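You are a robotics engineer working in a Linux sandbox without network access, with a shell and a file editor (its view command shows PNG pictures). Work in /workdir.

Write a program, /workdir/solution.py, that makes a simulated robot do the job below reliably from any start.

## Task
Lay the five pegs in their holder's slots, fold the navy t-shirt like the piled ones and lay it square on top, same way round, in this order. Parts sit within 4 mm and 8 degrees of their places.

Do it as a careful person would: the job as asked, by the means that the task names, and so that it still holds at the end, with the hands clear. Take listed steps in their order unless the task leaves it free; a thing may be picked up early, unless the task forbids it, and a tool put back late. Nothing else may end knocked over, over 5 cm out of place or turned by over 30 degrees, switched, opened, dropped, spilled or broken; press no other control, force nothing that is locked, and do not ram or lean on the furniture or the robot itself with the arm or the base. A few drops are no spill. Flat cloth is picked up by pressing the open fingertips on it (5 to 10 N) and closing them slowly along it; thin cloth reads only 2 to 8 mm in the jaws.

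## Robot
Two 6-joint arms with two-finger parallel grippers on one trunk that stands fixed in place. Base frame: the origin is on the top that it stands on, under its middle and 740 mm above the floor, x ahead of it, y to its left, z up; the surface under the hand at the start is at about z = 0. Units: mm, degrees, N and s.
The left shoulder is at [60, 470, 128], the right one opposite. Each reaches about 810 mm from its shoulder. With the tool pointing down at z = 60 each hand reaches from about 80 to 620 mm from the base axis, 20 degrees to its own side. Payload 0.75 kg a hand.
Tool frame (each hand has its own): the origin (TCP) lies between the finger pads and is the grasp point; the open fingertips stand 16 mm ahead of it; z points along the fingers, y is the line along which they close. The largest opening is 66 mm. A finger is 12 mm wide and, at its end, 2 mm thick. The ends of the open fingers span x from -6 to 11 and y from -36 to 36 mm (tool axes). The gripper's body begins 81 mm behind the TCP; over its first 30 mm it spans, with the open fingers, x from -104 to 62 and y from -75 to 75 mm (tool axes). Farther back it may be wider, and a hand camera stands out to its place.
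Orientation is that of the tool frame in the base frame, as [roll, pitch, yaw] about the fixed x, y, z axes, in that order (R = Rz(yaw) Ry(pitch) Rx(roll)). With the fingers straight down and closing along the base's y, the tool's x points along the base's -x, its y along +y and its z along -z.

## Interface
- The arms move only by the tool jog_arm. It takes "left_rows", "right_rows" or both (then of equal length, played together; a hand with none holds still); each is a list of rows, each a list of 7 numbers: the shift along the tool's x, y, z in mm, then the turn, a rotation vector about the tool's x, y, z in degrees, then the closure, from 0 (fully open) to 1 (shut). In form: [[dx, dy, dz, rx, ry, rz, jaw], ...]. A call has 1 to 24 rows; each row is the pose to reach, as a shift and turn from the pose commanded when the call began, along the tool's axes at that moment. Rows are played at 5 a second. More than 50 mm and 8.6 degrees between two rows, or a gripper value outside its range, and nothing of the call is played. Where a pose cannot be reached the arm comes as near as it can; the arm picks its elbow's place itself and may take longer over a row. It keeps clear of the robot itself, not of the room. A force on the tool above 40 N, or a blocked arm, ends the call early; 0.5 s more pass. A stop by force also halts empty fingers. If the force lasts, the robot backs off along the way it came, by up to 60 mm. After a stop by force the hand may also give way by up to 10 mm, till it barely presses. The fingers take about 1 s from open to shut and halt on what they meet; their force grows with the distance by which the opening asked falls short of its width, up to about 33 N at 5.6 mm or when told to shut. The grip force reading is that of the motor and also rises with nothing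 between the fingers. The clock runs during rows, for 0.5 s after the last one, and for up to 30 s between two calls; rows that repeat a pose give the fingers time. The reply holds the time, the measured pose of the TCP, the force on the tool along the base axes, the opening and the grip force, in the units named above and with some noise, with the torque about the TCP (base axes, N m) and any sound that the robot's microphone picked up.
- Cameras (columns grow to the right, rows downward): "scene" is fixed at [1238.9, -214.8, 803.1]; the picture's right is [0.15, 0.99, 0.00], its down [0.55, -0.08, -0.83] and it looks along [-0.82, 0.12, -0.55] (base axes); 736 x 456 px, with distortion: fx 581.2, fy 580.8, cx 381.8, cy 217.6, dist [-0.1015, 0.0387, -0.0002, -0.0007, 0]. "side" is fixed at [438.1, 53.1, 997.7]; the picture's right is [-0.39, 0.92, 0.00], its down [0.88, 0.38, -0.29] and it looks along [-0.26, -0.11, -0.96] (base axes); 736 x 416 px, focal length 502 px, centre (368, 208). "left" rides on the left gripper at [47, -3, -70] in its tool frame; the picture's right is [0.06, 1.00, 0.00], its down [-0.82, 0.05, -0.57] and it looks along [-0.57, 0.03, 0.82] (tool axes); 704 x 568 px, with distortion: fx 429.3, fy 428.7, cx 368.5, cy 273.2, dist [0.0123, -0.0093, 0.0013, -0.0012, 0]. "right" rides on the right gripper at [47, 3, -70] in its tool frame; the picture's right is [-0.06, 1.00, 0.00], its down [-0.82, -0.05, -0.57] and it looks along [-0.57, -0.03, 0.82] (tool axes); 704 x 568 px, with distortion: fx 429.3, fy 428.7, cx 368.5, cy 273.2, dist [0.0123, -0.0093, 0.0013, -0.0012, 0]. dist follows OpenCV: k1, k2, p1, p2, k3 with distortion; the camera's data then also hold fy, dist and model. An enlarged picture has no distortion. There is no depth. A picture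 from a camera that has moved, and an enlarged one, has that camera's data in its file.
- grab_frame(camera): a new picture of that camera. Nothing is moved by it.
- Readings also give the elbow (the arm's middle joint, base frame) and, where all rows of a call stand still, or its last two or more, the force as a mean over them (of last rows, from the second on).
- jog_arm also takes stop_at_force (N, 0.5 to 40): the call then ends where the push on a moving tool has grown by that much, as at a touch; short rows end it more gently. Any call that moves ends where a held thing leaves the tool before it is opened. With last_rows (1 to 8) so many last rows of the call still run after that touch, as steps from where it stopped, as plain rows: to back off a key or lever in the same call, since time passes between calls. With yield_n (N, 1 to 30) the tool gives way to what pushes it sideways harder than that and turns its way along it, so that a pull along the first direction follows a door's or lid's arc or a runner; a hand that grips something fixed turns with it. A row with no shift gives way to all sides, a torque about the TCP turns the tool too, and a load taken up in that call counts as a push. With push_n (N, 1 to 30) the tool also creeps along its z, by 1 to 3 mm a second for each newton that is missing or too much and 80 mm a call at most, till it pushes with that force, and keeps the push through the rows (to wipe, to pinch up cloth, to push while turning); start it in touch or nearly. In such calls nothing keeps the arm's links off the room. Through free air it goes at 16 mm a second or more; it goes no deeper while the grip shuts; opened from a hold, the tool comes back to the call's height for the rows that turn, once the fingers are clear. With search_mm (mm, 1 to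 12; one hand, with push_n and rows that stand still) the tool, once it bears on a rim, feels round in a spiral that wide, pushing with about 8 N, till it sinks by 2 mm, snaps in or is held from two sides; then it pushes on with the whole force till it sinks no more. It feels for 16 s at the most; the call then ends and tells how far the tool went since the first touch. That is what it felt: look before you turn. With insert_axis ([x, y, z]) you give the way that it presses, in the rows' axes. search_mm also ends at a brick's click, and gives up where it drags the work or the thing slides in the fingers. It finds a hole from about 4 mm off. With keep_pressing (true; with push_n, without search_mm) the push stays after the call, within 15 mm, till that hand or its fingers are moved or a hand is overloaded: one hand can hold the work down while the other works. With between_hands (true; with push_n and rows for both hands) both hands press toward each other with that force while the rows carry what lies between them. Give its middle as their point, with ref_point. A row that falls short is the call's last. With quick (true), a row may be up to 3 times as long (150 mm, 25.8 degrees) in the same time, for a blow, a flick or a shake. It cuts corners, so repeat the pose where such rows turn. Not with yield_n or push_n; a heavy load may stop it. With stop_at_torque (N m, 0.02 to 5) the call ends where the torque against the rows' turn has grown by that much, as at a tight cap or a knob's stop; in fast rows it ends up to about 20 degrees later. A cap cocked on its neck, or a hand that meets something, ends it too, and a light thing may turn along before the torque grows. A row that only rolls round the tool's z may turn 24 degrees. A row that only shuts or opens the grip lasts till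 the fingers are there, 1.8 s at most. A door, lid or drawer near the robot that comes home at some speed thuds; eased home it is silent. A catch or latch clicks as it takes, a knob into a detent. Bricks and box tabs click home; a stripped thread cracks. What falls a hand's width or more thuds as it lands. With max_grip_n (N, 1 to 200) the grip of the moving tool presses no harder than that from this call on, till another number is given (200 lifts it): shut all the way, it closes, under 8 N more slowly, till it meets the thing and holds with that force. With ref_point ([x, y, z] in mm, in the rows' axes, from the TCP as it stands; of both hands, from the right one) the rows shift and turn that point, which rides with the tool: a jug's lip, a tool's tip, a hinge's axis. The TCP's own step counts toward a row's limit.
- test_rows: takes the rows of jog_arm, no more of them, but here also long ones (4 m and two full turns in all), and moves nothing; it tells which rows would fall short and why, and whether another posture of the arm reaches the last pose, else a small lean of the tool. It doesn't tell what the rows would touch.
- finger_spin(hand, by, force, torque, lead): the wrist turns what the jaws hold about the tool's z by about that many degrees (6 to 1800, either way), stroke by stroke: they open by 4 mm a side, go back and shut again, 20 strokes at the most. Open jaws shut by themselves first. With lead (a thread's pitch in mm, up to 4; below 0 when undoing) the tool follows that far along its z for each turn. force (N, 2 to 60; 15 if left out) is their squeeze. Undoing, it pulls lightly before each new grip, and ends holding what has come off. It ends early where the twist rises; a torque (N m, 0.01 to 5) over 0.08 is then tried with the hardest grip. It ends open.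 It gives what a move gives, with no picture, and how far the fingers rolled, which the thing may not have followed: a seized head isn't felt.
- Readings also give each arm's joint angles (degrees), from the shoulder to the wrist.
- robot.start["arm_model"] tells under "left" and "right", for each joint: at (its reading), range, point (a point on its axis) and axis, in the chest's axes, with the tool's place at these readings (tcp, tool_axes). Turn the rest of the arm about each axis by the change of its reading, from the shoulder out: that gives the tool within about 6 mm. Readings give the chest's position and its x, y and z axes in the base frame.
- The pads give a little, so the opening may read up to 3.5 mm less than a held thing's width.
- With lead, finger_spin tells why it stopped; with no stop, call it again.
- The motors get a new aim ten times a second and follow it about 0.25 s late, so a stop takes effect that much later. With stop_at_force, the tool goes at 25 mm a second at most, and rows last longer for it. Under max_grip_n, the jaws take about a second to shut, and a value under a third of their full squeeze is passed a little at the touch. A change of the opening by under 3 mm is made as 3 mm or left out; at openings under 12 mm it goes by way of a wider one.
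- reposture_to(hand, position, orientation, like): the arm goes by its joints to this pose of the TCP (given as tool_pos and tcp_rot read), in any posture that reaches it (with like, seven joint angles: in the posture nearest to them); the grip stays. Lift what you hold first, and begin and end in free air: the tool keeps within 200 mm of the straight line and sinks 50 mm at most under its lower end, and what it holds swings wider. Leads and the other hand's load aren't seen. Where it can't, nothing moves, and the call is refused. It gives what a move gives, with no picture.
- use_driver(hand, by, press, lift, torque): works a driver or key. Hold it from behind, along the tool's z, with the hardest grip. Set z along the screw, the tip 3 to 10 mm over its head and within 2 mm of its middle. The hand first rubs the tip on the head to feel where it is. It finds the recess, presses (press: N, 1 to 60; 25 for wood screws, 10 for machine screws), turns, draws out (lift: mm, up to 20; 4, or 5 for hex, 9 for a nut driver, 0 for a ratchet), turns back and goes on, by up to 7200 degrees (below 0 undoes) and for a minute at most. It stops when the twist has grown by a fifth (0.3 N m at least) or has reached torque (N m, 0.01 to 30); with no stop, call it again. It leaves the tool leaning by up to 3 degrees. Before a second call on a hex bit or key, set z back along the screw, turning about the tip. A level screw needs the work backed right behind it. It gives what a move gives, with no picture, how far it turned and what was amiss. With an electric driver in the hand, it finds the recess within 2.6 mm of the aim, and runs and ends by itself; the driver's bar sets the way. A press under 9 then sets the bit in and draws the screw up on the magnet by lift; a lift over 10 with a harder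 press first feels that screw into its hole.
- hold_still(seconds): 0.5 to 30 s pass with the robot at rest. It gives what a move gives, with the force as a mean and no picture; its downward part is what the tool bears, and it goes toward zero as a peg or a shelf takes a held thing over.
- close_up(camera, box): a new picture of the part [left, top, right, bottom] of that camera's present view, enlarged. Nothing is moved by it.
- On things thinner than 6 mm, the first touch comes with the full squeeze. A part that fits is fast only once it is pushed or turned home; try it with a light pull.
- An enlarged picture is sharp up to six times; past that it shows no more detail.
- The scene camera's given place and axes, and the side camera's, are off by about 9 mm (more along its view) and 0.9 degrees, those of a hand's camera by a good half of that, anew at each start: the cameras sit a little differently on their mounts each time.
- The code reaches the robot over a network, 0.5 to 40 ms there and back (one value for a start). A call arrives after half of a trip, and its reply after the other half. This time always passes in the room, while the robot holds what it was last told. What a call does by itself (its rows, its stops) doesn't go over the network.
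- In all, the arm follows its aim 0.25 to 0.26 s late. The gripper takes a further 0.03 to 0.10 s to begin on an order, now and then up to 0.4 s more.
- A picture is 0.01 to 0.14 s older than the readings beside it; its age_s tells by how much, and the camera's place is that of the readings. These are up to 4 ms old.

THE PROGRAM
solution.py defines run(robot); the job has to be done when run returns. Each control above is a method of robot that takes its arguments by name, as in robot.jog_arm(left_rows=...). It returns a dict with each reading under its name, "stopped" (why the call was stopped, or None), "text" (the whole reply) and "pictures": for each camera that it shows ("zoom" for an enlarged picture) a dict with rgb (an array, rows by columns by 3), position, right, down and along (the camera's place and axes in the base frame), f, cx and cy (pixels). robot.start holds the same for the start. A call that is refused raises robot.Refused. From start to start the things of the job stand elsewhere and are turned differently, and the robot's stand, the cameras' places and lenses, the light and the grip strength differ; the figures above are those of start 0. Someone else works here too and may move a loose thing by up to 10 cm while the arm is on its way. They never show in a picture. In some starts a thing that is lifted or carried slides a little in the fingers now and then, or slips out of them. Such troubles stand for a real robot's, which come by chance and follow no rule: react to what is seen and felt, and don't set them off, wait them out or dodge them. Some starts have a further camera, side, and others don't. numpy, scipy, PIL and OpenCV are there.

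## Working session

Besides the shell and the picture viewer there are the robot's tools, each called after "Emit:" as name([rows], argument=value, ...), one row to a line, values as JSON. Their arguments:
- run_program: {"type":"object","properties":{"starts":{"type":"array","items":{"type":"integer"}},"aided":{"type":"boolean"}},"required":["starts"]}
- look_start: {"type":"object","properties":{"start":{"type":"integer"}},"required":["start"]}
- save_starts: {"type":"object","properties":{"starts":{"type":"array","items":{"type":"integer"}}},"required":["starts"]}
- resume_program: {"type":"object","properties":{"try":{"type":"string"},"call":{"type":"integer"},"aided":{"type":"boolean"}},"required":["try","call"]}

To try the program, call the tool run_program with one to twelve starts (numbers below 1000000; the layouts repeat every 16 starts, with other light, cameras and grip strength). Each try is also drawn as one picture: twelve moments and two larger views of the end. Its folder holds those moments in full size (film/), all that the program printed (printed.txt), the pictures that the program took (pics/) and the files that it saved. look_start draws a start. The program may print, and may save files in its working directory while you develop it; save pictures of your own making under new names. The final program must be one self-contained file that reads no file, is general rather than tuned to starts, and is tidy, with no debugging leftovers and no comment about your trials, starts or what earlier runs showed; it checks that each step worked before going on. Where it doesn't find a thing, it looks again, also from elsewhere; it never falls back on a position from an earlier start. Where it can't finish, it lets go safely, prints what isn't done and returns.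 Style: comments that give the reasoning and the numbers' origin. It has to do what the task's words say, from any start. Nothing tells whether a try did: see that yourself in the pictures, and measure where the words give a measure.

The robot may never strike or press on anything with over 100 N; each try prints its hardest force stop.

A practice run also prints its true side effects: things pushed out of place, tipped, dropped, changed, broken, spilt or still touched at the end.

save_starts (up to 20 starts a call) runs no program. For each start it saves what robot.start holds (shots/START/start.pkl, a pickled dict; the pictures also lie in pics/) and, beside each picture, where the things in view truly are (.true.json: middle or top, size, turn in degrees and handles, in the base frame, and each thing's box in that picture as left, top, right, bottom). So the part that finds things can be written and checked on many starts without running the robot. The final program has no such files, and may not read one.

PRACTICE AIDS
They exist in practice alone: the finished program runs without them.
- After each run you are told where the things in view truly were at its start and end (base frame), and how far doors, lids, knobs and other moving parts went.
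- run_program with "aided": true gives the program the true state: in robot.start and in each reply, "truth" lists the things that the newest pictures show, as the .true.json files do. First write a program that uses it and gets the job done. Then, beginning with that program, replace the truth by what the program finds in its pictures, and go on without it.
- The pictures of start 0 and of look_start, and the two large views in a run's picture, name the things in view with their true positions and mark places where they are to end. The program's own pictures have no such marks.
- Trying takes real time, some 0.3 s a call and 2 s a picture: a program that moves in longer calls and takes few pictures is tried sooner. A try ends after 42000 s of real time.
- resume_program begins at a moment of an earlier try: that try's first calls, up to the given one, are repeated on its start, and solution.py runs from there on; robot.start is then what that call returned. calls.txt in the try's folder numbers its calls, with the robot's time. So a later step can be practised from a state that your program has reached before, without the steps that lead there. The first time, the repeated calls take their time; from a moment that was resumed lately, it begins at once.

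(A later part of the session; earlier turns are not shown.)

```bash
cd /workdir && cat src/30_sight.py
```

```text
# ------------------------------------------------------------------ pictures

def picture_pose(picture):
    pose = frame(picture["position"])
    axes = np.column_stack([picture["right"], picture["down"], picture["along"]])
    pose[:3, :3] = Rotation.from_matrix(axes).as_matrix()
    return pose


def blurred(image, sigma):
    return cv2.GaussianBlur(np.asarray(image, np.float32), (0, 0), sigma)


def disc(radius):
    return cv2.getStructuringElement(cv2.MORPH_ELLIPSE, (2 * radius + 1,) * 2)


def grown(mask, radius):
    return cv2.dilate(mask.astype(np.uint8), disc(radius)) > 0


class Camera:
    """A camera with what has been learnt about it: its errors and its colour of wood."""

    def __init__(self, name, arm=None):
        self.name, self.arm = name, arm
        # A hand camera's errors are its arm's; the fixed one is off by 9 mm and 0.9 degrees.
        self.errors = arm.errors if arm else np.zeros(6)
        self.error_sizes = Arm.ERROR_SIZES if arm else np.array([8, 8, 14, 0.8, 0.8, 0.8])
        self.wood_samples = []
        self.fingers = None  # the pixels that the open fingers hide

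    def learn_wood(self, view):
        """The table is the only large thing with clearly less blue than red."""
        wood = (view.blueness < -0.45) & (view.smooth[..., 1] > 60)
        if wood.mean() > 0.1:
            self.wood_samples.append([np.median(view.redness[wood]),
                                      np.median(view.blueness[wood])])

    @property
    def wood(self):
        return np.median(self.wood_samples or [[0.28, -0.75]], axis=0)


class View:
    """One picture: its geometry, and its pixels sorted by colour.

    Exposure and colour cast differ between cameras, so colours are told apart by the
    logarithms of channel ratios, counted from those of the wood in the same camera.
    """

    def __init__(self, camera, picture):
        self.camera = camera
        self.rgb = picture["rgb"]
        self.matrix = np.array([[picture["f"], 0, picture["cx"]],
                                [0, picture.get("fy", picture["f"]), picture["cy"]], [0, 0, 1]])
        self.distortion = np.array(picture.get("dist", np.zeros(5)), float)
        self.given = picture_pose(picture)
        if camera.arm:
            self.joints = camera.arm.joints_for(self.given @ inverse(camera.arm.mount))
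            self.torques = weight_torques(self.joints)
        self.place()

    def pose_with(self, errors):
        arm = self.camera.arm
        if not arm:
            return nudged(self.given, errors)
        return nudged(arm.true_pose(self.joints, self.torques, errors) @ arm.mount, errors[15:])

    def place(self):
        """Apply the camera's errors as now known."""
        self.pose = self.pose_with(self.camera.errors)

    @property
    def tool(self):
        """The pose of the tool that carried the camera."""
        return self.camera.arm.true_pose(self.joints, self.torques, self.camera.errors)

    def project(self, points, pose=None):
        """Pixels of points; what lies behind or far beside the camera lands far outside."""
        pose = self.pose if pose is None else pose
        local = (np.asarray(points, float) - pose[:3, 3]) @ pose[:3, :3]
        depth = np.maximum(local[..., 2], 1e-3)
        x, y = np.clip(local[..., 0] / depth, -1.5, 1.5), np.clip(local[..., 1] / depth, -1.5, 1.5)
        k1, k2, p1, p2 = self.distortion[:4]
        square = x * x + y * y
        gain = 1 + k1 * square + k2 * square ** 2
        bent = np.stack([x * gain + 2 * p1 * x * y + p2 * (square + 2 * x * x),
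                         y * gain + p1 * (square + 2 * y * y) + 2 * p2 * x * y], -1)
        return bent * np.diag(self.matrix)[:2] + self.matrix[:2, 2]

    def locate(self, pixels, z):
        """Where the pixels' rays meet the level z."""
        pixels = np.asarray(pixels, float).reshape(-1, 1, 2)
        rays = at_height(cv2.undistortPoints(pixels, self.matrix, self.distortion)[:, 0], 1)
        rays = rays @ self.pose[:3, :3].T
        eye = self.pose[:3, 3]
        return eye + rays * ((z - eye[2]) / np.minimum(rays[:, 2], -1e-3))[:, None]

    def pixels_per_mm(self, point):
        return self.matrix[0, 0] / max(20.0, (point - self.pose[:3, 3]) @ self.pose[:3, 2])

    def sample(self, image, points):
        """The image's values at a grid of points; zero outside the picture."""
        pixels = self.project(points).astype(np.float32)
        return cv2.remap(np.asarray(image, np.float32), pixels[..., 0], pixels[..., 1],
                         cv2.INTER_LINEAR)

    @cached_property
    def smooth(self):
        return blurred(self.rgb, 0.7) + 4  # the 4 keeps grain in the dark from making colour

    @cached_property
    def redness(self):
        return np.log(self.smooth[..., 0] / self.smooth[..., 1])

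    @cached_property
    def blueness(self):
        return np.log(self.smooth[..., 2] / self.smooth[..., 0])

    @cached_property
    def brightness(self):
        """About 1 for wood, 0.3 for the navy cloth and 0.2 for the black arms."""
        red = self.smooth[..., 0]
        return red / np.percentile(red[::4, ::4], 90)

    @cached_property
    def lit(self):
        return self.brightness > 0.26

    @cached_property
    def orange(self):
        """From 0 for wood to 1 for a peg, which is about 0.45 redder."""
        return np.clip((self.redness - self.camera.wood[0] - 0.1) / 0.25, 0, 1) * self.lit

    @cached_property
    def pale_orange(self):
        """The same for a peg off the wood, whose faces pale where they mirror the holder."""
        return np.clip((self.redness - self.camera.wood[0] - 0.04) / 0.15, 0, 1) * self.lit

    @cached_property
    def grey(self):
        """The holder and the top of the pile, which are about 0.55 bluer than wood."""
        return (self.blueness > self.camera.wood[1] + 0.3) & self.lit & ~self.navy

    @cached_property
    def navy(self):
        """The shirt is 0.9 bluer than wood, and 0.7 in its shadows; the arms reach 0.6."""
        bluer = blurred(self.blueness, 0.8) - self.camera.wood[1]
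        return (bluer > 0.8) | ((bluer > 0.65) & (self.brightness < 0.5))

    @cached_property
    def wood(self):
        """The table; the floor beneath it is 0.2 bluer, and the bench beside it redder."""
        bluer = blurred(self.blueness, 0.8) - self.camera.wood[1]
        return (bluer < 0.14) & self.lit & (self.orange < 0.3)

    @cached_property
    def clear(self):
        """Where neither the fingers nor an arm hide the table."""
        fingers = False if self.camera.fingers is None else self.camera.fingers
        return (self.lit | self.navy) & np.logical_not(fingers)


# ------------------------------------------------- finding pegs and the holder

# Both as measured in the hand camera. The holder's x runs along its slots.
HOLDER_SIZE = np.array([92.0, 176.0])
RIM = 15.0
SLOT_SIZE = np.array([80.0, 26.0])
SLOT_OFFSETS = 34.0 * np.arange(-2, 3)
SLOT_FLOOR = 6.0
# A peg lies on its side, nose along +x. Its silhouette is made of the jaws and the two
# prongs, each convex and 13 mm high; its core holds the grey spring, gaps and pale faces.
PEG_LENGTH, PEG_HEIGHT = 76.2, 16.0
PEG_BOTTOM, PEG_TOP = 1.6, 14.4
PEG_PARTS = ([(-3.5, 7.45), (20, 8.5), (38.1, 5), (38.1, -5), (20, -8.5), (-3.5, -7.45)],
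             [(-38.1, 11.4), (-3.5, 7.45), (-3.5, 2.85), (-38.1, 7.8)],
             [(-38.1, -11.4), (-3.5, -7.45), (-3.5, -2.85), (-38.1, -7.8)])
PEG_CORE = ([(-35, 8.3), (-3.5, 5), (-3.5, -5), (-35, -8.3)],
            [(-3.5, 5), (20, 5.8), (35, 2.6), (35, -2.6), (20, -5.8), (-3.5, -5)])
# Where things may be: x and y from, x and y to.
WORK_AREA = np.array([[20.0, -640.0], [640.0, 820.0]])


def in_work_area(place):
    return bool(np.all((WORK_AREA[0] < place[:2]) & (place[:2] < WORK_AREA[1])))


class PegPatch:
    """The part of a picture round a peg, at 1 px per mm, to match a peg's silhouette with."""

    FINE = 4  # silhouettes are drawn this much finer and then averaged down

    def __init__(self, view, centre, reach=75, lowest=PEG_BOTTOM, pale=False):
        """What is below lowest on the peg may be hidden, and counts neither way."""
        self.view, self.lowest = view, lowest
        self.scale = 1 / view.pixels_per_mm(centre)
        self.size = 2 * reach
        self.shift = reach - self.scale * view.project(centre)
        warp = np.column_stack([np.eye(2) * self.scale, self.shift])
        self.orange, self.known = (
            cv2.warpAffine(blurred(image, max(0.3, 0.4 / self.scale)), warp, (self.size,) * 2)
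            for image in (view.pale_orange if pale else view.orange, view.lit))

    def draw(self, pose, parts=PEG_PARTS, lowest=None):
        canvas = np.zeros((self.size * self.FINE,) * 2, np.uint8)
        for part in parts:
            solid = np.vstack([at_height(part, lowest or self.lowest), at_height(part, PEG_TOP)])
            pixels = self.view.project(carry(pose, solid)) * self.scale + self.shift
            fine = np.round(16 * ((pixels + 0.5) * self.FINE - 0.5)).astype(np.int32)
            cv2.fillConvexPoly(canvas, cv2.convexHull(fine), 255, shift=4)
        return cv2.resize(canvas, (self.size,) * 2, interpolation=cv2.INTER_AREA) / np.float32(255)

    def search(self, centre):
        """The level pose that covers most orange and least else, in steps of 15 degrees."""
        evidence = blurred(2 * self.orange - self.known, 1.5)
        best, margin = (-np.inf, None), self.size // 2 - 50
        for yaw in range(0, 360, 15):
            pose = flat(centre, yaw, centre[2] - PEG_HEIGHT / 2)
            template = self.draw(pose)[margin:-margin, margin:-margin]
            _, score, _, corner = cv2.minMaxLoc(cv2.matchTemplate(evidence, template, cv2.TM_CCORR))
            if score > best[0]:
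                pixel = self.view.project(centre) + (np.array(corner) - margin) / self.scale
                best = (score, flat(self.view.locate(pixel, centre[2])[0], yaw, pose[2, 3]))
        return best[1]

    def weight(self, pose, sigma):
        """Which pixels count: not those of other pegs, and in the end only the outline."""
        whole, drawn = self.draw(pose, lowest=PEG_BOTTOM), self.draw(pose)
        weight = grown(drawn > 0.5, int(2 * sigma + 1)) * (1 - whole + drawn)
        return weight * (1 - self.draw(pose, PEG_CORE, PEG_BOTTOM) * (sigma < 2.5))

    def judge(self, pose):
        """The share of the silhouette that is orange, and of a band round it that is not."""
        drawn, whole = self.draw(pose), self.draw(pose, lowest=PEG_BOTTOM) > 0.5
        band = (grown(whole, 5) & ~grown(whole, 2)) * self.known
        return (float((drawn * self.orange).sum() / max(drawn.sum(), 1)),
                1 - float((band * self.orange).sum() / max(band.sum(), 1)))


def fit_peg(patches, pose, sizes):
    """Gauss-Newton on the silhouettes; sizes tell how far each number may be off."""
    sizes = np.array(sizes, float)
    free, change = np.flatnonzero(sizes), np.zeros(6)
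    for sigma in (3, 3, 2, 1.3, 1, 0.8, 0.8):
        weights = [patch.weight(nudged(pose, change), sigma) for patch in patches]

        def misfit(trial):
            return np.concatenate([
                blurred(weight * (patch.draw(nudged(pose, trial)) * patch.known - patch.orange),
                        sigma).ravel() for patch, weight in zip(patches, weights)])
        slopes = np.column_stack([misfit(change + delta) - misfit(change - delta)
                                  for delta in 0.5 * np.eye(6)[free]])
        prior = 3 / sizes[free] ** 2
        change[free] -= np.linalg.solve(slopes.T @ slopes + np.diag(prior),
                                        slopes.T @ misfit(change) + prior * change[free])
    return nudged(pose, change)


def find_pegs(view, least=0.6):
    """Pegs lying on the table, as (pose, share of it that is seen)."""
    solid = grown(view.orange > 0.6, 1).astype(np.uint8)
    count, labels, stats, middles = cv2.connectedComponentsWithStats(solid)
    pegs = []
    for label in range(1, count):
        centre = view.locate(middles[label], PEG_HEIGHT / 2)[0]
        # A peg covers 900 to 1900 mm2, by the view; two may touch.
        area = stats[label, cv2.CC_STAT_AREA] / view.pixels_per_mm(centre) ** 2
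        if not (in_work_area(centre) and 300 < area < 5000):
            continue
        patch = PegPatch(view, centre, reach=100 if area > 2000 else 75)
        for _ in range(2):
            pose = fit_peg([patch], patch.search(centre), (15, 15, 0, 0, 0, 15))
            seen, clear = patch.judge(pose)
            if seen < least or clear < 0.7:
                break
            if all(norm(pose[:2, 3] - other[:2, 3]) > 12 for other, _ in pegs):
                pegs.append((pose, seen))
            if area < 2000:
                break
            rest = ~grown(patch.draw(pose) > 0.5, 1)
            patch.orange, patch.known = patch.orange * rest, patch.known * rest
    return pegs


def rim_edges():
    """Points along the edges of the holder's top, and the way from the rim across each."""
    points, normals = [], []
    outlines = [(0, HOLDER_SIZE, 1)] + [(offset, SLOT_SIZE, -1) for offset in SLOT_OFFSETS]
    for (offset, size, outward), axis, side in itertools.product(outlines, (0, 1), (-1, 1)):
        across, along = side * np.eye(3)[axis], np.eye(3)[1 - axis]
        half = size[1 - axis] / 2 - 4
        for place in np.linspace(-half, half, int(half / 2.5) + 1):
            points.append(across * size[axis] / 2 + along * place + (0, offset, RIM))
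            normals.append(across * outward)
    return np.array(points), np.array(normals)


def fit_holder(view, pose, sizes, ranges=(4, 3, 2, 1.5, 1)):
    """Fit the rims' edges, searched for within ranges (mm) of where they should be.

    Returns the pose and the edge points that bear it out, or None.
    """
    points, normals = rim_edges()
    sizes, change = np.array(sizes, float) + 1e-4, np.zeros(6)
    # The rims are the bluest thing about; an edge against a peg is no rim's.
    blue = np.log(view.smooth[..., 2])
    blocked = grown(view.pale_orange > 0.7, 2).astype(np.float32)
    for reach in ranges:
        now = nudged(pose, change)
        reach = max(reach, 2 / view.pixels_per_mm(now[:3, 3]))
        offsets = np.linspace(-reach, reach, 25)
        lines = carry(now, points[:, None] + offsets[:, None] * normals[:, None])
        pixels = view.project(lines)
        drop = -np.gradient(map_coordinates(blue, pixels.T[::-1], order=1).T, axis=1)
        drop = cv2.blur(drop, (3, 1))
        edge, every = drop.argmax(1), np.arange(len(points))
        found = pixels[every, edge]
        usable = ((edge > 0) & (edge < 24) & (np.maximum(drop, 0).sum(1) > 0.08)
                  & (map_coordinates(blocked, found.T[::-1], order=1, cval=1) < 0.5)
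                  & (view.sample(view.grey, lines[:, :1])[:, 0] > 0.5))
        if usable.sum() < 25:
            return None
        along = view.project(carry(now, points + np.cross(normals, (0, 0, 1)))) - pixels[:, 12]
        across = along[usable, ::-1] * (1, -1) / np.linalg.norm(along[usable], axis=1)[:, None]
        noise = max(0.4, 0.2 * view.pixels_per_mm(now[:3, 3]))

        def misfit(trial):
            shown = view.project(carry(nudged(pose, trial), points[usable]))
            return ((shown - found[usable]) * across).sum(1) / noise
        change = sizes * least_squares(lambda scaled: np.r_[misfit(scaled * sizes), 3 * scaled],
                                       change / sizes, loss="soft_l1", f_scale=1.5).x
    good = np.abs(misfit(change)) < 2
    if good.mean() < 0.6 or (np.abs(normals[usable][good]).sum(0)[:2] < 4).any():
        return None
    return nudged(pose, change), points[usable][good]


def search_holder(view, area=WORK_AREA):
    """The holder's rough pose: bright rims in a grey oblong, in the picture seen from above."""
    cell = 2.0
    grid = np.stack(np.meshgrid(*(np.arange(low, high, cell) for low, high in area.T)), -1)
    grid = at_height(grid, RIM)
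    known = view.sample(view.lit & (view.orange < 0.5), grid)
    blue = view.sample(np.log(view.smooth[..., 2]), grid)
    ridges = np.clip(blue - blurred(blue * known, 2.5) / (blurred(known, 2.5) + 1e-3), -0.15, 0.15)
    grey = view.sample(view.grey, grid)
    layers = np.dstack([ridges * grey / 0.15, 2 * grey - known]).astype(np.float32)
    half = 56
    local = cell * np.stack(np.meshgrid(*[np.arange(-half, half + 1)] * 2), -1)
    best = (0, None)
    for yaw in range(0, 180, 4):
        x, y = np.abs(local @ toward(yaw)), np.abs(local @ toward(yaw + 90))
        beyond = np.maximum(x - HOLDER_SIZE[0] / 2, y - HOLDER_SIZE[1] / 2)
        slot = (x < SLOT_SIZE[0] / 2) & (np.abs(wrap(y, 34)) < SLOT_SIZE[1] / 2)
        rims = (beyond < 0) & ~slot
        template = np.dstack([4 * (rims - blurred(rims, 2.5)) * (beyond < 0),
                              1.0 * (beyond < 0) - 2 * ((beyond > 0) & (beyond < 14))])
        scores = cv2.matchTemplate(layers, template.astype(np.float32), cv2.TM_CCORR)
        _, score, _, (column, row) = cv2.minMaxLoc(scores)
        if score > best[0]:
            best = (score, flat(grid[row + half, column + half], yaw))
    return best[1]


def find_holder(view, near=None, sizes=(8, 8, 3, 0.7, 0.7, 5)):
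    """The holder's pose and its edge points that were seen, or None."""
    area = WORK_AREA if near is None else near[:2, 3] + np.array([[-240], [240]])
    rough = search_holder(view, area)
    return None if rough is None else fit_holder(view, rough, sizes)
```

```bash
cd /workdir && cat src/40_calibration.py; sed -n 40,95p src/10_geometry.py
```

```text
# --------------------------------------------------------------- calibration

# The way from a hand's camera through between its fingertips, in the tool frame.
SIGHT_LINE = np.array([-0.45, 0, 0.89])
POLE_CLEARANCE = 150.0  # the trunk is a pole on the base axis; a hand is 104 mm to its side


def vantage(arm, target, distance, turn=0.0, lean=0.0):
    """A step that shows the target between the open fingers, this far beyond them.

    turn counts from the arm's bearing, and lean away from its shoulder.
    """
    bearing = arm.bearing(target)
    for extra in sorted(range(-30, 60, 3), key=abs):
        leaned = (lean + extra) * toward(bearing)
        sight = tool_pose((0, 0, 0), bearing + turn, leaned)[:3, :3] @ SIGHT_LINE
        tip = at_height(target, 0) - distance * sight
        if (tip[2] > 130 and tip[0] > 90 and norm(tip[:2]) > POLE_CLEARANCE + 30
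                and norm(tip[:2] - arm.shoulder[:2]) > 190
                and arm.reaches(tool_pose(tip, bearing + turn, leaned))):
            return step(tip, bearing + turn, leaned, FULL_OPENING)
    return None


def fingertip_corners(dark):
    """Pixels of the two corners of each fingertip, from the mask of the open fingers."""
    rows, columns = np.nonzero(dark)
    pixels, corners = np.column_stack([columns, rows]), []
    for inward, half in ((1, columns < dark.shape[1] / 2), (-1, columns >= dark.shape[1] / 2)):
        finger = pixels[half & (rows < dark.shape[0] / 2)]
        for way in ((0.8 * inward, -0.6), (inward, 0.12)):
            reach = finger @ way
            corners.append(finger[reach > reach.max() - 0.7].mean(0) + 0.7 * np.array(way))
    return np.array(corners)


class Eyes:
    """The three cameras that every start has, and the errors of their readings.

    The readings put a hand's camera up to 6 degrees wrong. Pegs and holder lie still on
    the table, so seeing them from several postures tells those errors, by least squares.
    """

    def __init__(self, robot, hands):
        self.robot = robot
        self.cameras = {arm.name: Camera(arm.name, arm) for arm in hands.both}
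        self.cameras["scene"] = Camera("scene")
        for name, camera in self.cameras.items():
            camera.learn_wood(View(camera, robot.start["pictures"][name]))
        self.views = []
        self.landmarks = []  # (kind, [x, y, yaw])
        self.sightings = []  # (view, landmark's number, its points, their pixels, noise in px)
        self.fingertips = {}  # camera: (view, points in the tool frame, their pixels)

    def look(self, name):
        picture = self.robot.grab_frame(camera=name)["pictures"][name]
        return View(self.cameras[name], picture)

    def study(self, view):
        """Add what a view shows to the evidence, and improve the errors by it."""
        view.camera.learn_wood(view)
        self.views.append(view)
        self._record(view)
        self._solve()

    def conclude(self):
        """Find the fingertips, then measure all views anew with the errors taken out."""
        for camera in self.cameras.values():
            views = [view for view in self.views if view.camera is camera]
            if camera.arm and len(views) > 2:
                self._find_fingers(camera, views)
        self._solve()
        self.sightings = []
        for view in self.views:
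            self._record(view)
        self._solve()

    def holder(self):
        poses = [flat(place, place[2]) for kind, place in self.landmarks if kind == "holder"]
        return poses[-1] if poses else None

    def pegs(self):
        return [place[:2] for kind, place in self.landmarks if kind == "peg"]

    def _find_fingers(self, camera, views):
        # The fingers are what stays dark, and in place, in every picture.
        dark = np.sort([view.brightness for view in views], axis=0)[-2] < 0.55
        _, labels = cv2.connectedComponents(dark.astype(np.uint8))
        middle = dark.shape[0] // 2
        dark &= np.isin(labels, labels[middle - 40:middle + 80, [0, -1]])
        camera.fingers = grown(dark, 4)
        points = [(TIP[0] + along, side * FULL_OPENING / 2, TIP[2])
                  for side in (-1, 1) for along in (4.9, -4.9)]
        try:
            pixels = fingertip_corners(dark)
        except ValueError:
            return
        if np.abs(views[0].project(carry(views[0].tool, points)) - pixels).max() < 80:
            self.fingertips[camera] = (views[0], np.array(points), pixels)

    def _record(self, view):
        seen = []
        for pose, share in find_pegs(view, least=0.72):
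            seen.append(("peg", pose, np.array([(-25.0, 0, 8), (25, 0, 8)]), 1.0))
        found = find_holder(view, sizes=(8, 8, 15, 3, 3, 5))
        if found and len(found[1]) > 110:
            pose, edges = found
            corners = edges[[np.argmax(edges @ (x, y, 0)) for x in (-1, 1) for y in (-1, 1)]]
            seen.append(("holder", pose, corners, 0.3))
        for (kind, pose, points, blur), number in zip(seen, self._identify(seen)):
            pixels = view.project(carry(pose, points))
            if number is None:
                number = len(self.landmarks)
                self.landmarks.append((kind, np.array([*pose[:2, 3], yaw_of(pose)])))
            elif abs(wrap(yaw_of(pose) - self.landmarks[number][1][2])) > 90:
                points = points * (-1, -1, 1)  # the holder looks the same from both sides
            noise = 0.3 + blur * view.pixels_per_mm(pose[:3, 3])
            self.sightings.append((view, number, points, pixels, noise))

    def _identify(self, seen):
        """Each thing's landmark, under the one shift of the view that pairs up most."""
        pairs = [(index, number, place[:2] - pose[:2, 3])
                 for index, (kind, pose, _, _) in enumerate(seen)
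                 for number, (sort, place) in enumerate(self.landmarks)
                 if kind == sort and norm(place[:2] - pose[:2, 3]) < 80
                 and abs(wrap(place[2] - yaw_of(pose), 360 if kind == "peg" else 180)) < 14]
        best, numbers = 0, {}
        for _, _, shift in pairs:
            agreed = {index: number for index, number, gap in pairs if norm(gap - shift) < 28}
            if len(agreed) - norm(shift) / 90 > best:
                best, numbers = len(agreed) - norm(shift) / 90, agreed
        return [numbers.get(index) for index in range(len(seen))]

    def _solve(self):
        cameras = list(self.cameras.values())
        sizes = np.concatenate([camera.error_sizes for camera in cameras])
        cuts = np.cumsum([len(camera.errors) for camera in cameras])

        def misfit(unknowns):
            scaled, places = unknowns[:cuts[-1]], unknowns[cuts[-1]:].reshape(-1, 3)
            errors = dict(zip(cameras, np.split(scaled * sizes, cuts[:-1])))
            poses = {view: view.pose_with(errors[view.camera]) for view in self.views}
            things = [flat(place, place[2]) for place in places]
            terms = [(view.project(carry(things[number], points), poses[view]) - pixels) / noise
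                     for view, number, points, pixels, noise in self.sightings]
            for camera, (view, points, pixels) in self.fingertips.items():
                mount = nudged(camera.arm.mount, errors[camera][15:])
                terms.append((view.project(points, mount) - pixels) / 1.5)
            terms = np.concatenate([np.zeros((0, 2))] + terms)
            # Far misses count for little: the thing may have been moved in between.
            misses = np.linalg.norm(terms, axis=1, keepdims=True) + 1e-9
            return np.r_[(terms * 3 * np.sqrt(np.log1p((misses / 3) ** 2)) / misses).ravel(), scaled]

        guess = np.concatenate([camera.errors / camera.error_sizes for camera in cameras]
                               + [place for _, place in self.landmarks])
        result = least_squares(misfit, guess, max_nfev=25, ftol=1e-3)
        log("solve", len(self.sightings), len(self.landmarks), round(result.cost, 1), result.nfev)  #dev
        errors = np.split(result.x[:cuts[-1]] * sizes, cuts[:-1])
        for camera, solved in zip(cameras, errors):
            camera.errors[:] = solved
        for (_, place), solved in zip(self.landmarks, result.x[cuts[-1]:].reshape(-1, 3)):
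            place[:] = solved
        for view in self.views:
            view.place()


class Cell:
    """The robot with its hands and eyes."""

    # Views for the calibration, as distance, turn and lean: the wrist's errors only part
    # from the camera's when it rolls, and the shoulder's from the elbow's when the reach varies.
    STUDY_VIEWS = ((330, 0, 0), (270, 80, 0), (200, 0, -25), (270, -80, 0), (220, -140, 20),
                   (380, 0, 25), (200, 30, 10))

    def __init__(self, robot):
        self.robot = robot
        self.hands = Hands(robot)
        self.eyes = Eyes(robot, self.hands)
        self.left, self.right = self.hands.both

    def rest_step(self, arm):
        """Ahead of the arm's own shoulder and high: clear of the other arm and of the view."""
        return step((270, arm.side * 500, 300), 0, (0, 0), FULL_OPENING)

    def rest(self, *arms):
        """Raise these hands and take them aside."""
        paths = {}
        for arm in arms:
            if norm(arm.aim["tip"] - self.rest_step(arm)["tip"]) > 1:
                paths[arm] = [self.rise_step(arm), self.rest_step(arm)]
        if paths:
            self.hands.move(paths, stride=46)

    def rise_step(self, arm, height=130):
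        tip = arm.aim["tip"]
        return step(at_height(tip, max(tip[2], height)))

    def view_from(self, arm, pose_step):
        # The step is held for two rows more, since a picture is older than its readings.
        self.hands.go(arm, self.rise_step(arm), pose_step, step(rows=2), stride=46)
        return self.eyes.look(arm.name)

    def look_at(self, place, distance):
        """A view of a place on the table by the hand on whose side it is."""
        arm = self.left if place[1] > 0 else self.right
        self.rest(self.hands.other(arm))
        return self.view_from(arm, vantage(arm, place, distance) or self.rest_step(arm))

    def let_go(self):
        """Lower what a hand still holds, open the fingers and rise."""
        for arm in self.hands.both:
            if arm.aim["opening"] < 5 and arm.width > 0.8:
                self.hands.go(arm, step(at_height(arm.aim["tip"], 25)), stop_at_force=15)
            if arm.aim["opening"] < 30:
                self.hands.go(arm, step(opening=30))
            self.hands.go(arm, self.rise_step(arm))

    def calibrate(self):
        for arm in self.hands.both:
            self.hands.anchor(arm)
        self.rest(*self.hands.both)
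        self.eyes.study(self.eyes.look("scene"))
        for arm in self.hands.both:
            for number, (distance, turn, lean) in enumerate(self.STUDY_VIEWS):
                target = self._study_target(arm, number)
                pose_step = vantage(arm, target, distance, turn * arm.side, lean)
                if pose_step:
                    self.eyes.study(self.view_from(arm, pose_step))
            self.rest(arm)
        self.eyes.conclude()
        log_calibration(self)  #dev

    def _study_target(self, arm, number):
        """The holder or the nearest pegs by turns; failing both, the table ahead."""
        holder, pegs = self.eyes.holder(), self.eyes.pegs()
        if holder is not None and number % 3 != 1 and norm(holder[:2, 3] - arm.shoulder[:2]) < 680:
            return holder[:2, 3]
        pegs.sort(key=lambda place: norm(place - arm.shoulder[:2]))
        return np.mean(pegs[:3], axis=0) if pegs else np.array([350, 150.0 * arm.side])



def inverse(pose):
    return np.linalg.inv(pose)


def carry(pose, points):
    """Points given in a pose's own axes, as seen from outside it."""
    return np.asarray(points, float) @ pose[:3, :3].T + pose[:3, 3]


def turn_of(pose):
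    return np.degrees(cv2.Rodrigues(np.ascontiguousarray(pose[:3, :3]))[0].ravel())


def norm(vector):
    return float(np.linalg.norm(vector))


def heading(vector):
    return float(np.degrees(np.arctan2(vector[1], vector[0])))


def toward(angle):
    """The level unit vector with this heading."""
    return np.array([np.cos(np.radians(angle)), np.sin(np.radians(angle))])


def yaw_of(pose):
    return heading(pose[:2, 0])


def wrap(angle, period=360):
    return (angle + period / 2) % period - period / 2


def at_height(places, z):
    """Places on the table (the last axis holds x and y) raised to a height."""
    places = np.asarray(places, float)[..., :2]
    return np.concatenate([places, np.full(places.shape[:-1] + (1,), float(z))], -1)


def within(pose, places):
    """Places on the table in the own axes of a level pose."""
    return carry(inverse(pose), at_height(places, 0))[..., :2]


def placed(pose, places):
    """Places given in the own axes of a level pose, on the table."""
    return carry(pose, at_height(places, 0))[..., :2]
```

```bash
cd /workdir && cat src/50_pegs.py
```

```text
# ---------------------------------------------------------------------- pegs

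class PegJob:
    """Lays the pegs in the slots with the right hand; the left hands on what only it reaches.

    A slot leaves a peg 1.6 mm on each side and 1.9 mm at each end, and no room for fingers.
    """

    GRIP_HEIGHT = 7.5  # the fingertips take only the peg's upper half
    GRIP_OFFSET = 6.0  # toward the camera, which then sees both ends of the peg
    TILT = 12.0  # with the prongs 7 mm down in a slot the fingertips are still above its rim
    SIDE_LOOKS = ((200, -100), (480, -100), (480, -400), (250, -300), (250, 150), (480, 150),
                  (300, 380))

    def __init__(self, cell):
        self.cell, self.hands, self.eyes = cell, cell.hands, cell.eyes
        self.right = cell.right
        self.holder = self.eyes.holder()
        self.filled = [False] * len(SLOT_OFFSETS)
        self.loose, self.askew = [], []  # the poses of pegs off the slots, and half in them
        self.scene = None
        self.tried = []  # where pegs have been reached for, so that others go first next time

    def run(self):
        """True once a look shows a peg down in each slot."""
        setbacks = 0
        for _ in range(25):
            try:
                self.survey()
                if all(self.filled):
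                    return True
                self.move_one()
                setbacks = 0
            except Setback as setback:
                print("Pegs:", setback)
                self.cell.let_go()
                setbacks += 1
                if setbacks > 4:
                    break
        return False

    # ---- looking

    def slot(self, number, turn=0):
        return nudged(self.holder, (0, SLOT_OFFSETS[number], SLOT_FLOOR, 0, 0, turn))

    def over_holder(self, place, margin=0.0):
        local = carry(inverse(self.holder), at_height(place, 0))[:2]
        return bool(np.all(np.abs(local) < HOLDER_SIZE / 2 + margin))

    def survey(self):
        """Find the holder, the slots that are filled and the pegs that are still loose."""
        places = itertools.cycle(self.SIDE_LOOKS)
        for attempt in range(10):
            views = None if self.holder is None else self.inspect_slots()
            if views:
                break
            if attempt % 3 == 0:
                self.cell.rest(*self.hands.both)
                found = find_holder(self.eyes.look("scene"), sizes=(8, 8, 8, 1.5, 1.5, 5))
            else:
                found = find_holder(self.cell.look_at(next(places), 260))
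            self.holder = found and flat(found[0][:2, 3], yaw_of(found[0]))
        else:
            raise Setback("the holder is not to be seen")
        if all(self.filled):
            return
        self.loose = list(self.askew)
        self.scene = self.eyes.look("scene")
        for view in views + [self.scene]:
            self.note_pegs(view)
        for place in self.SIDE_LOOKS:
            if self.loose:
                return
            self.note_pegs(self.cell.look_at(place, 260), least=0.3)
        if not self.loose:
            raise Setback("no loose peg is to be seen")

    def inspect_slots(self):
        """View the holder from two sides, or from all four if a peg seems to sit high.

        Each view is placed by the holder itself. Returns none if that has gone.
        """
        self.cell.rest(self.cell.left)
        views = []
        yaws = sorted((yaw_of(self.holder) + turn for turn in range(0, 360, 90)),
                      key=lambda yaw: abs(wrap(yaw - self.right.aim["yaw"])))
        for yaw in yaws:
            centre = self.holder[:2, 3]
            pose_step = vantage(self.right, centre, 170, wrap(yaw - self.right.bearing(centre)))
            if not pose_step:
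                continue
            view = self.cell.view_from(self.right, pose_step)
            seen = self.sight_holder(view)
            if seen is None:
                continue
            if not views or norm(seen[:2, 3] - centre) > 6:
                views, self.holder = [], flat(seen[:2, 3], yaw_of(seen))
            view.pose = self.holder @ inverse(seen) @ view.pose
            views.append(view)
            if len(views) > 1:
                pegs = [self.peg_in_slot(views, number) for number in range(len(self.filled))]
                self.filled = [seated for _, _, seated in pegs]
                self.askew = [pose for pose, seen, seated in pegs if seen > 0.75 and not seated]
                log("filled", self.filled, self.holder[:3, 3], round(yaw_of(self.holder), 1), truth_slots())  #dev
                if all(seated or pose is None for pose, _, seated in pegs):
                    break
        return views if len(views) > 1 else None

    def sight_holder(self, view):
        """The holder's pose in a view, turned so that its slots keep their numbers."""
        sizes = (4, 4, 3, 0.5, 0.5, 2)
        found = fit_holder(view, self.holder, sizes) or find_holder(view, self.holder)
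        if not found:
            return None
        return nudged(found[0], (0, 0, 0, 0, 0, 180 * (found[0][:2, 0] @ self.holder[:2, 0] < 0)))

    def peg_in_slot(self, views, number):
        """The pose of a slot's peg, the share of it that is seen, and whether it is seated."""
        slot = self.slot(number)
        patches = [PegPatch(view, carry(slot, (0, 0, PEG_TOP)), 60, lowest=10) for view in views]
        patches = [patch for patch in patches if patch.judge(slot)[0] > 0.25]
        if len(patches) < 2:
            return None, 0, False
        pose = max((fit_peg(patches, self.slot(number, turn), (4, 4, 4, 0, 6, 6))
                    for turn in (0, 180)),
                   key=lambda pose: sum(sum(patch.judge(pose)) for patch in patches))
        ends = carry(inverse(slot) @ pose, [(-38, 0, 0), (38, 0, 0)])
        seen = np.mean([patch.judge(pose)[0] for patch in patches])
        log("  slot", number, round(seen, 2), ends[0], ends[1])  #dev
        # An end on the rim is 7.4 mm up; seated, a peg rocks by 1.6 mm on its spring.
        return pose, seen, seen > 0.55 and np.all(np.abs(ends) < [(42.5, 4, 4.2), (42.5, 9, 4.2)])

    def pegs_in(self, view, least):
        """The pegs in a view, but for those that are seated."""
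        taken = [self.slot(number)[:2, 3] for number in np.flatnonzero(self.filled)]
        for pose, _ in find_pegs(view, least):
            if self.over_holder(pose[:2, 3], 15):
                # It lies between the holder's floor and its rim, not on the table.
                height = (SLOT_FLOOR + RIM) / 2
                place = view.locate(view.project(carry(pose, (0, 0, 10))), height + 10)[0]
                if self.over_holder(place):
                    if view is self.scene:
                        continue  # too slanting a view to tell a seated peg from another
                    pose = flat(place, yaw_of(pose), height)
            if all(norm(pose[:2, 3] - place) > 14 for place in taken):
                yield pose

    def note_pegs(self, view, least=0.5):
        for pose in self.pegs_in(view, least):
            if all(norm(pose[:2, 3] - other[:2, 3]) > 14 for other in self.loose):
                self.loose.append(pose)

    def peg_in_hand(self, view, expected):
        """The peg's pose in the tool frame, or None if the picture does not make it plain."""
        if not 12 < view.camera.arm.width < 24:
            raise Setback("the fingers hold no peg")
        pose = view.tool @ expected
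        patch = PegPatch(view, carry(pose, (0, 0, 10)), pale=True)
        for _ in range(3):
            pose = fit_peg([patch], pose, (8, 1, 3, 0.5, 5, 2))
        seen, clear = patch.judge(pose)
        change = inverse(view.tool @ expected) @ pose  #dev
        log("  in hand", round(seen, 2), round(clear, 2), change[:3, 3], turn_of(change))  #dev
        return inverse(view.tool) @ pose if seen > 0.72 and clear > 0.88 else None

    # ---- choosing

    def best_grip(self, arm, peg):
        """The cheapest way to take the peg across its waist, as (cost, yaw, pitch, roll).

        A lean along the peg does no harm; one across it rolls the peg in the fingers.
        """
        place = peg[:2, 3]
        grips = sorted((abs(pitch + 1) + 3 * abs(roll) + abs(wrap(yaw - arm.bearing(place))) / 40,
                        yaw, pitch, roll)
                       for yaw in (yaw_of(peg), yaw_of(peg) + 180)
                       for pitch in range(-35, 36, 5) for roll in range(-15, 16, 5))
        for cost, yaw, pitch, roll in grips:
            lean = pitch * toward(yaw) + roll * toward(yaw + 90)
            grip_place = place - self.GRIP_OFFSET * toward(yaw)
            if all(arm.reaches(tool_pose(at_height(grip_place, z), yaw, lean)) for z in (3, 40)):
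                return cost, yaw, pitch, roll
        return None

    def move_one(self):
        def trouble(peg):
            tries = sum(norm(peg[:2, 3] - place) < 20 for place in self.tried)
            return tries - self.over_holder(peg[:2, 3]), norm(peg[:2, 3] - self.holder[:2, 3])
        peg = min(self.loose, key=trouble)
        self.tried.append(peg[:2, 3])
        grips = {arm: self.best_grip(arm, peg) for arm in self.hands.both}
        costs = {arm: grip[0] + (22 if arm is self.cell.left else 0)
                 for arm, grip in grips.items() if grip}
        if not costs:
            raise Setback("a peg is out of reach")
        arm = min(costs, key=costs.get)
        log("peg", peg[:3, 3], round(yaw_of(peg)), arm.name, grips[arm])  #dev
        self.cell.rest(self.hands.other(arm))
        expected = self.pick(arm, peg)
        held = self.peg_in_hand(self.eyes.look(arm.name), expected)
        # A peg that is badly held, or by the left hand, is laid down and taken anew.
        if held is None or arm is not self.right or not self.seat(held):
            self.lay_aside(arm, expected if held is None else held, peg)

    def slot_path(self, held, number, turn):
        """The tool's poses to look at the slot, hover over it, dip into it and slide home.

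        The prongs go in first, 6 mm clear of the slot's end, and then slide up to that end;
        from there the nose cannot miss.
        """
        def tool(gap, height):
            prongs = frame((gap - SLOT_SIZE[0] / 2, 0, RIM - SLOT_FLOOR + height),
                           (0, -self.TILT, 0))
            return (self.slot(number, turn) @ prongs @ frame((PEG_LENGTH / 2, 0, -PEG_BOTTOM))
                    @ inverse(held))
        hover = tool(6, 5)
        look = hover.copy()
        look[:3, 3] += (carry(self.slot(number), (0, 0, RIM - SLOT_FLOOR))
                        - carry(hover, TIP + 60 * SIGHT_LINE))
        return look, hover, tool(6, -5.5), tool(0, -5.5)

    def choose_slot(self, held):
        """An empty slot and the way round that the hand reaches with least roll of the wrist."""
        choices = []
        for number, turn in itertools.product(range(len(self.filled)), (0, 180)):
            tools = self.slot_path(held, number, turn)
            roll = abs(self.right.joints_for(tools[-1])[5])
            if not self.filled[number] and roll < 155 and all(map(self.right.reaches, tools)):
                choices.append((roll // 30, number, turn))
        return min(choices)[1:] if choices else None

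    def near_cloth(self, places, radius):
        ring = radius * np.array([(0, 0)] + [toward(angle) for angle in range(0, 360, 30)])
        grid = at_height(np.asarray(places)[:, None, :2] + ring, 10)
        return self.scene.sample(self.scene.navy, grid).max(1) > 0.5

    # ---- handling

    def pick(self, arm, peg):
        """Take the peg; returns the pose that it should now have in the tool frame."""
        self.hands.go(arm, self.cell.rise_step(arm))
        for _ in range(3):
            grip = self.best_grip(arm, peg)
            if not grip:
                raise Setback("a peg is out of reach")
            _, yaw, pitch, roll = grip
            lean = pitch * toward(yaw) + roll * toward(yaw + 90)
            # The hand stands off along its line of sight, which keeps the peg in view.
            sight = tool_pose((0, 0, 0), yaw, lean)[:3, :3] @ SIGHT_LINE
            back = peg[:3, 3] - 70 * sight
            high = at_height(back, 130 if norm(back[:2] - arm.tip[:2]) > 60 else back[2])
            self.hands.go(arm, step(high, yaw, lean, FULL_OPENING), step(back), step(rows=1))
            seen = self.sight_peg(arm, peg)
            stayed = (norm(seen[:2, 3] - peg[:2, 3]) < 20
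                      and abs(wrap(yaw_of(seen) - yaw_of(peg), 180)) < 15)
            peg = seen
            if stayed:
                break
        yaw += wrap(yaw_of(peg) - yaw, 180)
        lean = pitch * toward(yaw) + roll * toward(yaw + 90)
        height = RIM + 2.5 if self.over_holder(peg[:2, 3], 12) else self.GRIP_HEIGHT
        grip_point = at_height(peg[:2, 3] - self.GRIP_OFFSET * toward(yaw), height)
        # 32 mm leaves 7 mm on each side, and keeps off what lies next to the peg.
        self.hands.go(arm, step(grip_point + (0, 0, 18), yaw, lean, 32), stride=25)
        self.hands.settle(arm, 2.0)
        self.hands.go(arm, step(grip_point, rows=2))
        self.hands.settle(arm, 2.2, tries=2)
        self.hands.go(arm, step(opening=0))
        expected = inverse(tool_pose(arm.tip, yaw, pitch * toward(yaw))) @ peg
        expected[1, 3] = 0
        self.hands.go(arm, step(grip_point + (0, 0, 40)), stride=20)
        return expected

    def sight_peg(self, arm, peg):
        view = self.eyes.look(arm.name)
        if self.over_holder(peg[:2, 3]):  # where its image may merge with its neighbours'
            patch = PegPatch(view, carry(peg, (0, 0, PEG_TOP)), 60, lowest=10)
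            seen = fit_peg([patch], peg, (4, 4, 0, 0, 0, 6))
            log("  askew", seen[:3, 3], round(yaw_of(seen), 1), patch.judge(seen), truth_near(seen))  #dev
            if patch.judge(seen)[0] > 0.7:
                return seen
        pegs = list(self.pegs_in(view, least=0.3))
        if not pegs:
            raise Setback("a peg is no longer where it was")
        seen = min(pegs, key=lambda pose: norm(pose[:2, 3] - peg[:2, 3]))
        log("  sighted", seen[:3, 3], round(yaw_of(seen), 1), truth_near(seen))  #dev
        return seen

    def travel(self, arm, tool):
        """Carry the peg low, so that it cannot fall far; 115 mm clears the heaped shirt."""
        end = step_to(tool)
        line = np.linspace(arm.aim["tip"][:2], end["tip"][:2], 30)
        line = line[np.linalg.norm(line - line[0], axis=1) > 40]
        height = 115 if len(line) and self.near_cloth(line, 30).any() else 58
        over = dict(end, tip=at_height(end["tip"], max(height, end["tip"][2])))
        self.hands.go(arm, step(at_height(arm.aim["tip"], height)), over, end, step(rows=1),
                      stride=30)

    def lay_aside(self, arm, held, peg):
        """Lay the peg on a clear spot from which the right hand takes it upright."""
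        spots = np.array(list(itertools.product(range(170, 460, 30), range(-340, 61, 30))), float)
        spots = spots[~self.near_cloth(spots, 35) & ~self.near_cloth(spots, 70)]
        others = [other[:2, 3] for other in self.loose if other is not peg]
        spots = [spot for spot in spots if not self.over_holder(spot, 55)
                 and 220 < norm(spot - self.right.shoulder[:2]) < 560]
        spots.sort(key=lambda spot: norm(spot - peg[:2, 3])
                   + sum(20 * max(0, 85 - norm(spot - other)) for other in others))
        yaw = yaw_of(arm.pose @ held)
        for spot, turn in itertools.product(spots, sorted(range(-180, 180, 30), key=abs)):
            above, down = (flat(spot, yaw + turn, z) @ inverse(held) for z in (20, 2))
            if arm.reaches(above) and arm.reaches(down):
                break
        else:
            raise Setback("there is no clear spot for a peg")
        log("  aside", spot)  #dev
        self.travel(arm, above)
        if arm.width < 12:
            raise Setback("a peg slipped out of the fingers")
        self.hands.settle(arm, 3)
        self.hands.go(arm, step_to(down), step(rows=2), stride=10)
        self.hands.go(arm, step(opening=34))
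        self.hands.go(arm, self.cell.rise_step(arm, 60))

    def seat(self, held):
        """Put the held peg in a slot. False if it is still in the fingers."""
        arm = self.right
        for _ in range(4):
            choice = self.choose_slot(held)
            if not choice:
                return False
            # One camera sees both peg and holder, so its own errors drop out.
            self.travel(arm, self.slot_path(held, *choice)[0])
            view = self.eyes.look(arm.name)
            seen = self.peg_in_hand(view, held)
            held = held if seen is None else seen
            holder = self.sight_holder(view)
            if holder is None:
                log("  holder not seen")  #dev
                return False
            moved = norm(holder[:2, 3] - self.holder[:2, 3]) > 12
            log("  holder", (inverse(self.holder) @ holder)[:3, 3], turn_of(inverse(self.holder) @ holder))  #dev
            self.holder = flat(holder[:2, 3], yaw_of(holder), holder[2, 3])
            if not moved and self.dip(*self.slot_path(held, *choice)[1:]):
                return True
        return False

    def dip(self, hover, inside, home):
        """Lower the prongs into the slot and let go. False if they land on its rim."""
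        arm = self.right
        for _ in range(2):
            self.hands.go(arm, step_to(hover), stride=12)
            self.hands.settle(arm, 0.7, tries=5, axes=hover[:3, 1])
            self.hands.go(arm, step_to(inside), stride=4)
            log("  dip", arm.miss() @ hover[:3, :3], arm.miss()[2].round(1))  #dev
            if arm.miss()[2] > 3.3 or norm(arm.miss()) > 4.5:  # the soft arm also yields aside
                continue
            self.hands.go(arm, step_to(home), stride=4)
            held_width = arm.width
            self.hands.go(arm, step(opening=held_width + 9))
            # Fingers that cannot open are wedged in the slot, and would lift the holder.
            if arm.width > held_width + 5:
                self.hands.go(arm, self.cell.rise_step(arm, 55), stride=15)
                return True
            log("  wedged")  #dev
            self.hands.go(arm, step(opening=0))
            break
        self.hands.go(arm, step_to(hover), stride=12)
        return False
```

```bash
cd /workdir && grep -n -E '^.{101,}$' src/[0-9]*.py | grep -v '#dev$'
```

```text
src/40_calibration.py:152:            return np.r_[(terms * 3 * np.sqrt(np.log1p((misses / 3) ** 2)) / misses).ravel(), scaled]
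src/70_slide.py:106:            free &= (self.hand_fits(start, way) & (Chart.values(off_cloth, pair(start)) > 0))[..., :1]
src/70_slide.py:143:        self.hands.go(arm, self.cell.rise_step(arm, 150), dict(start, tip=start["tip"] + (0, 0, 140)),
src/80_shirt.py:53:        self.hands.press({arm: [step(rows=3), step(at_height(ends[arm], arm.aim["tip"][2]), rows=rows)]
src/80_shirt.py:76:            self.hands.move({arm: [step(arm.aim["tip"] + (0, 0, 6), opening=grip["opening"], rows=3)]
src/80_shirt.py:241:                                step((330, 250 * arm.side, 560)), step((330, -150 * arm.side, 50))]},
src/80_shirt.py:267:        if arm is self.right and in_the_way(self.pile.corners(*Slider.numbers(self.pile.pose))) > 12:
src/80_shirt.py:364:        held = self.take({arm: self.border(np.array([300.0, 85 * arm.side]), 0) + (-29, 6 * arm.side)
src/80_shirt.py:368:        self.cloth.lay({arm: [step((x + 25, y, 50)), step((end, y + 3 * arm.side, 65)), step(rows=2),
src/80_shirt.py:397:        """Find the shirt's frame anew. Returns how near nine tenths of its edge are to an outline."""
src/80_shirt.py:417:                                 opening, lean, z) for (arm, place), yaw in zip(places.items(), yaws)}
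src/80_shirt.py:460:        return {arm: self.border(end + (25, 0), 90 * arm.side) - (25 - from_end, from_side * arm.side)
src/80_shirt.py:506:        middle, span = np.mean(list(held.values()), axis=0), norm(self.left.tip - self.right.tip) + 16
```

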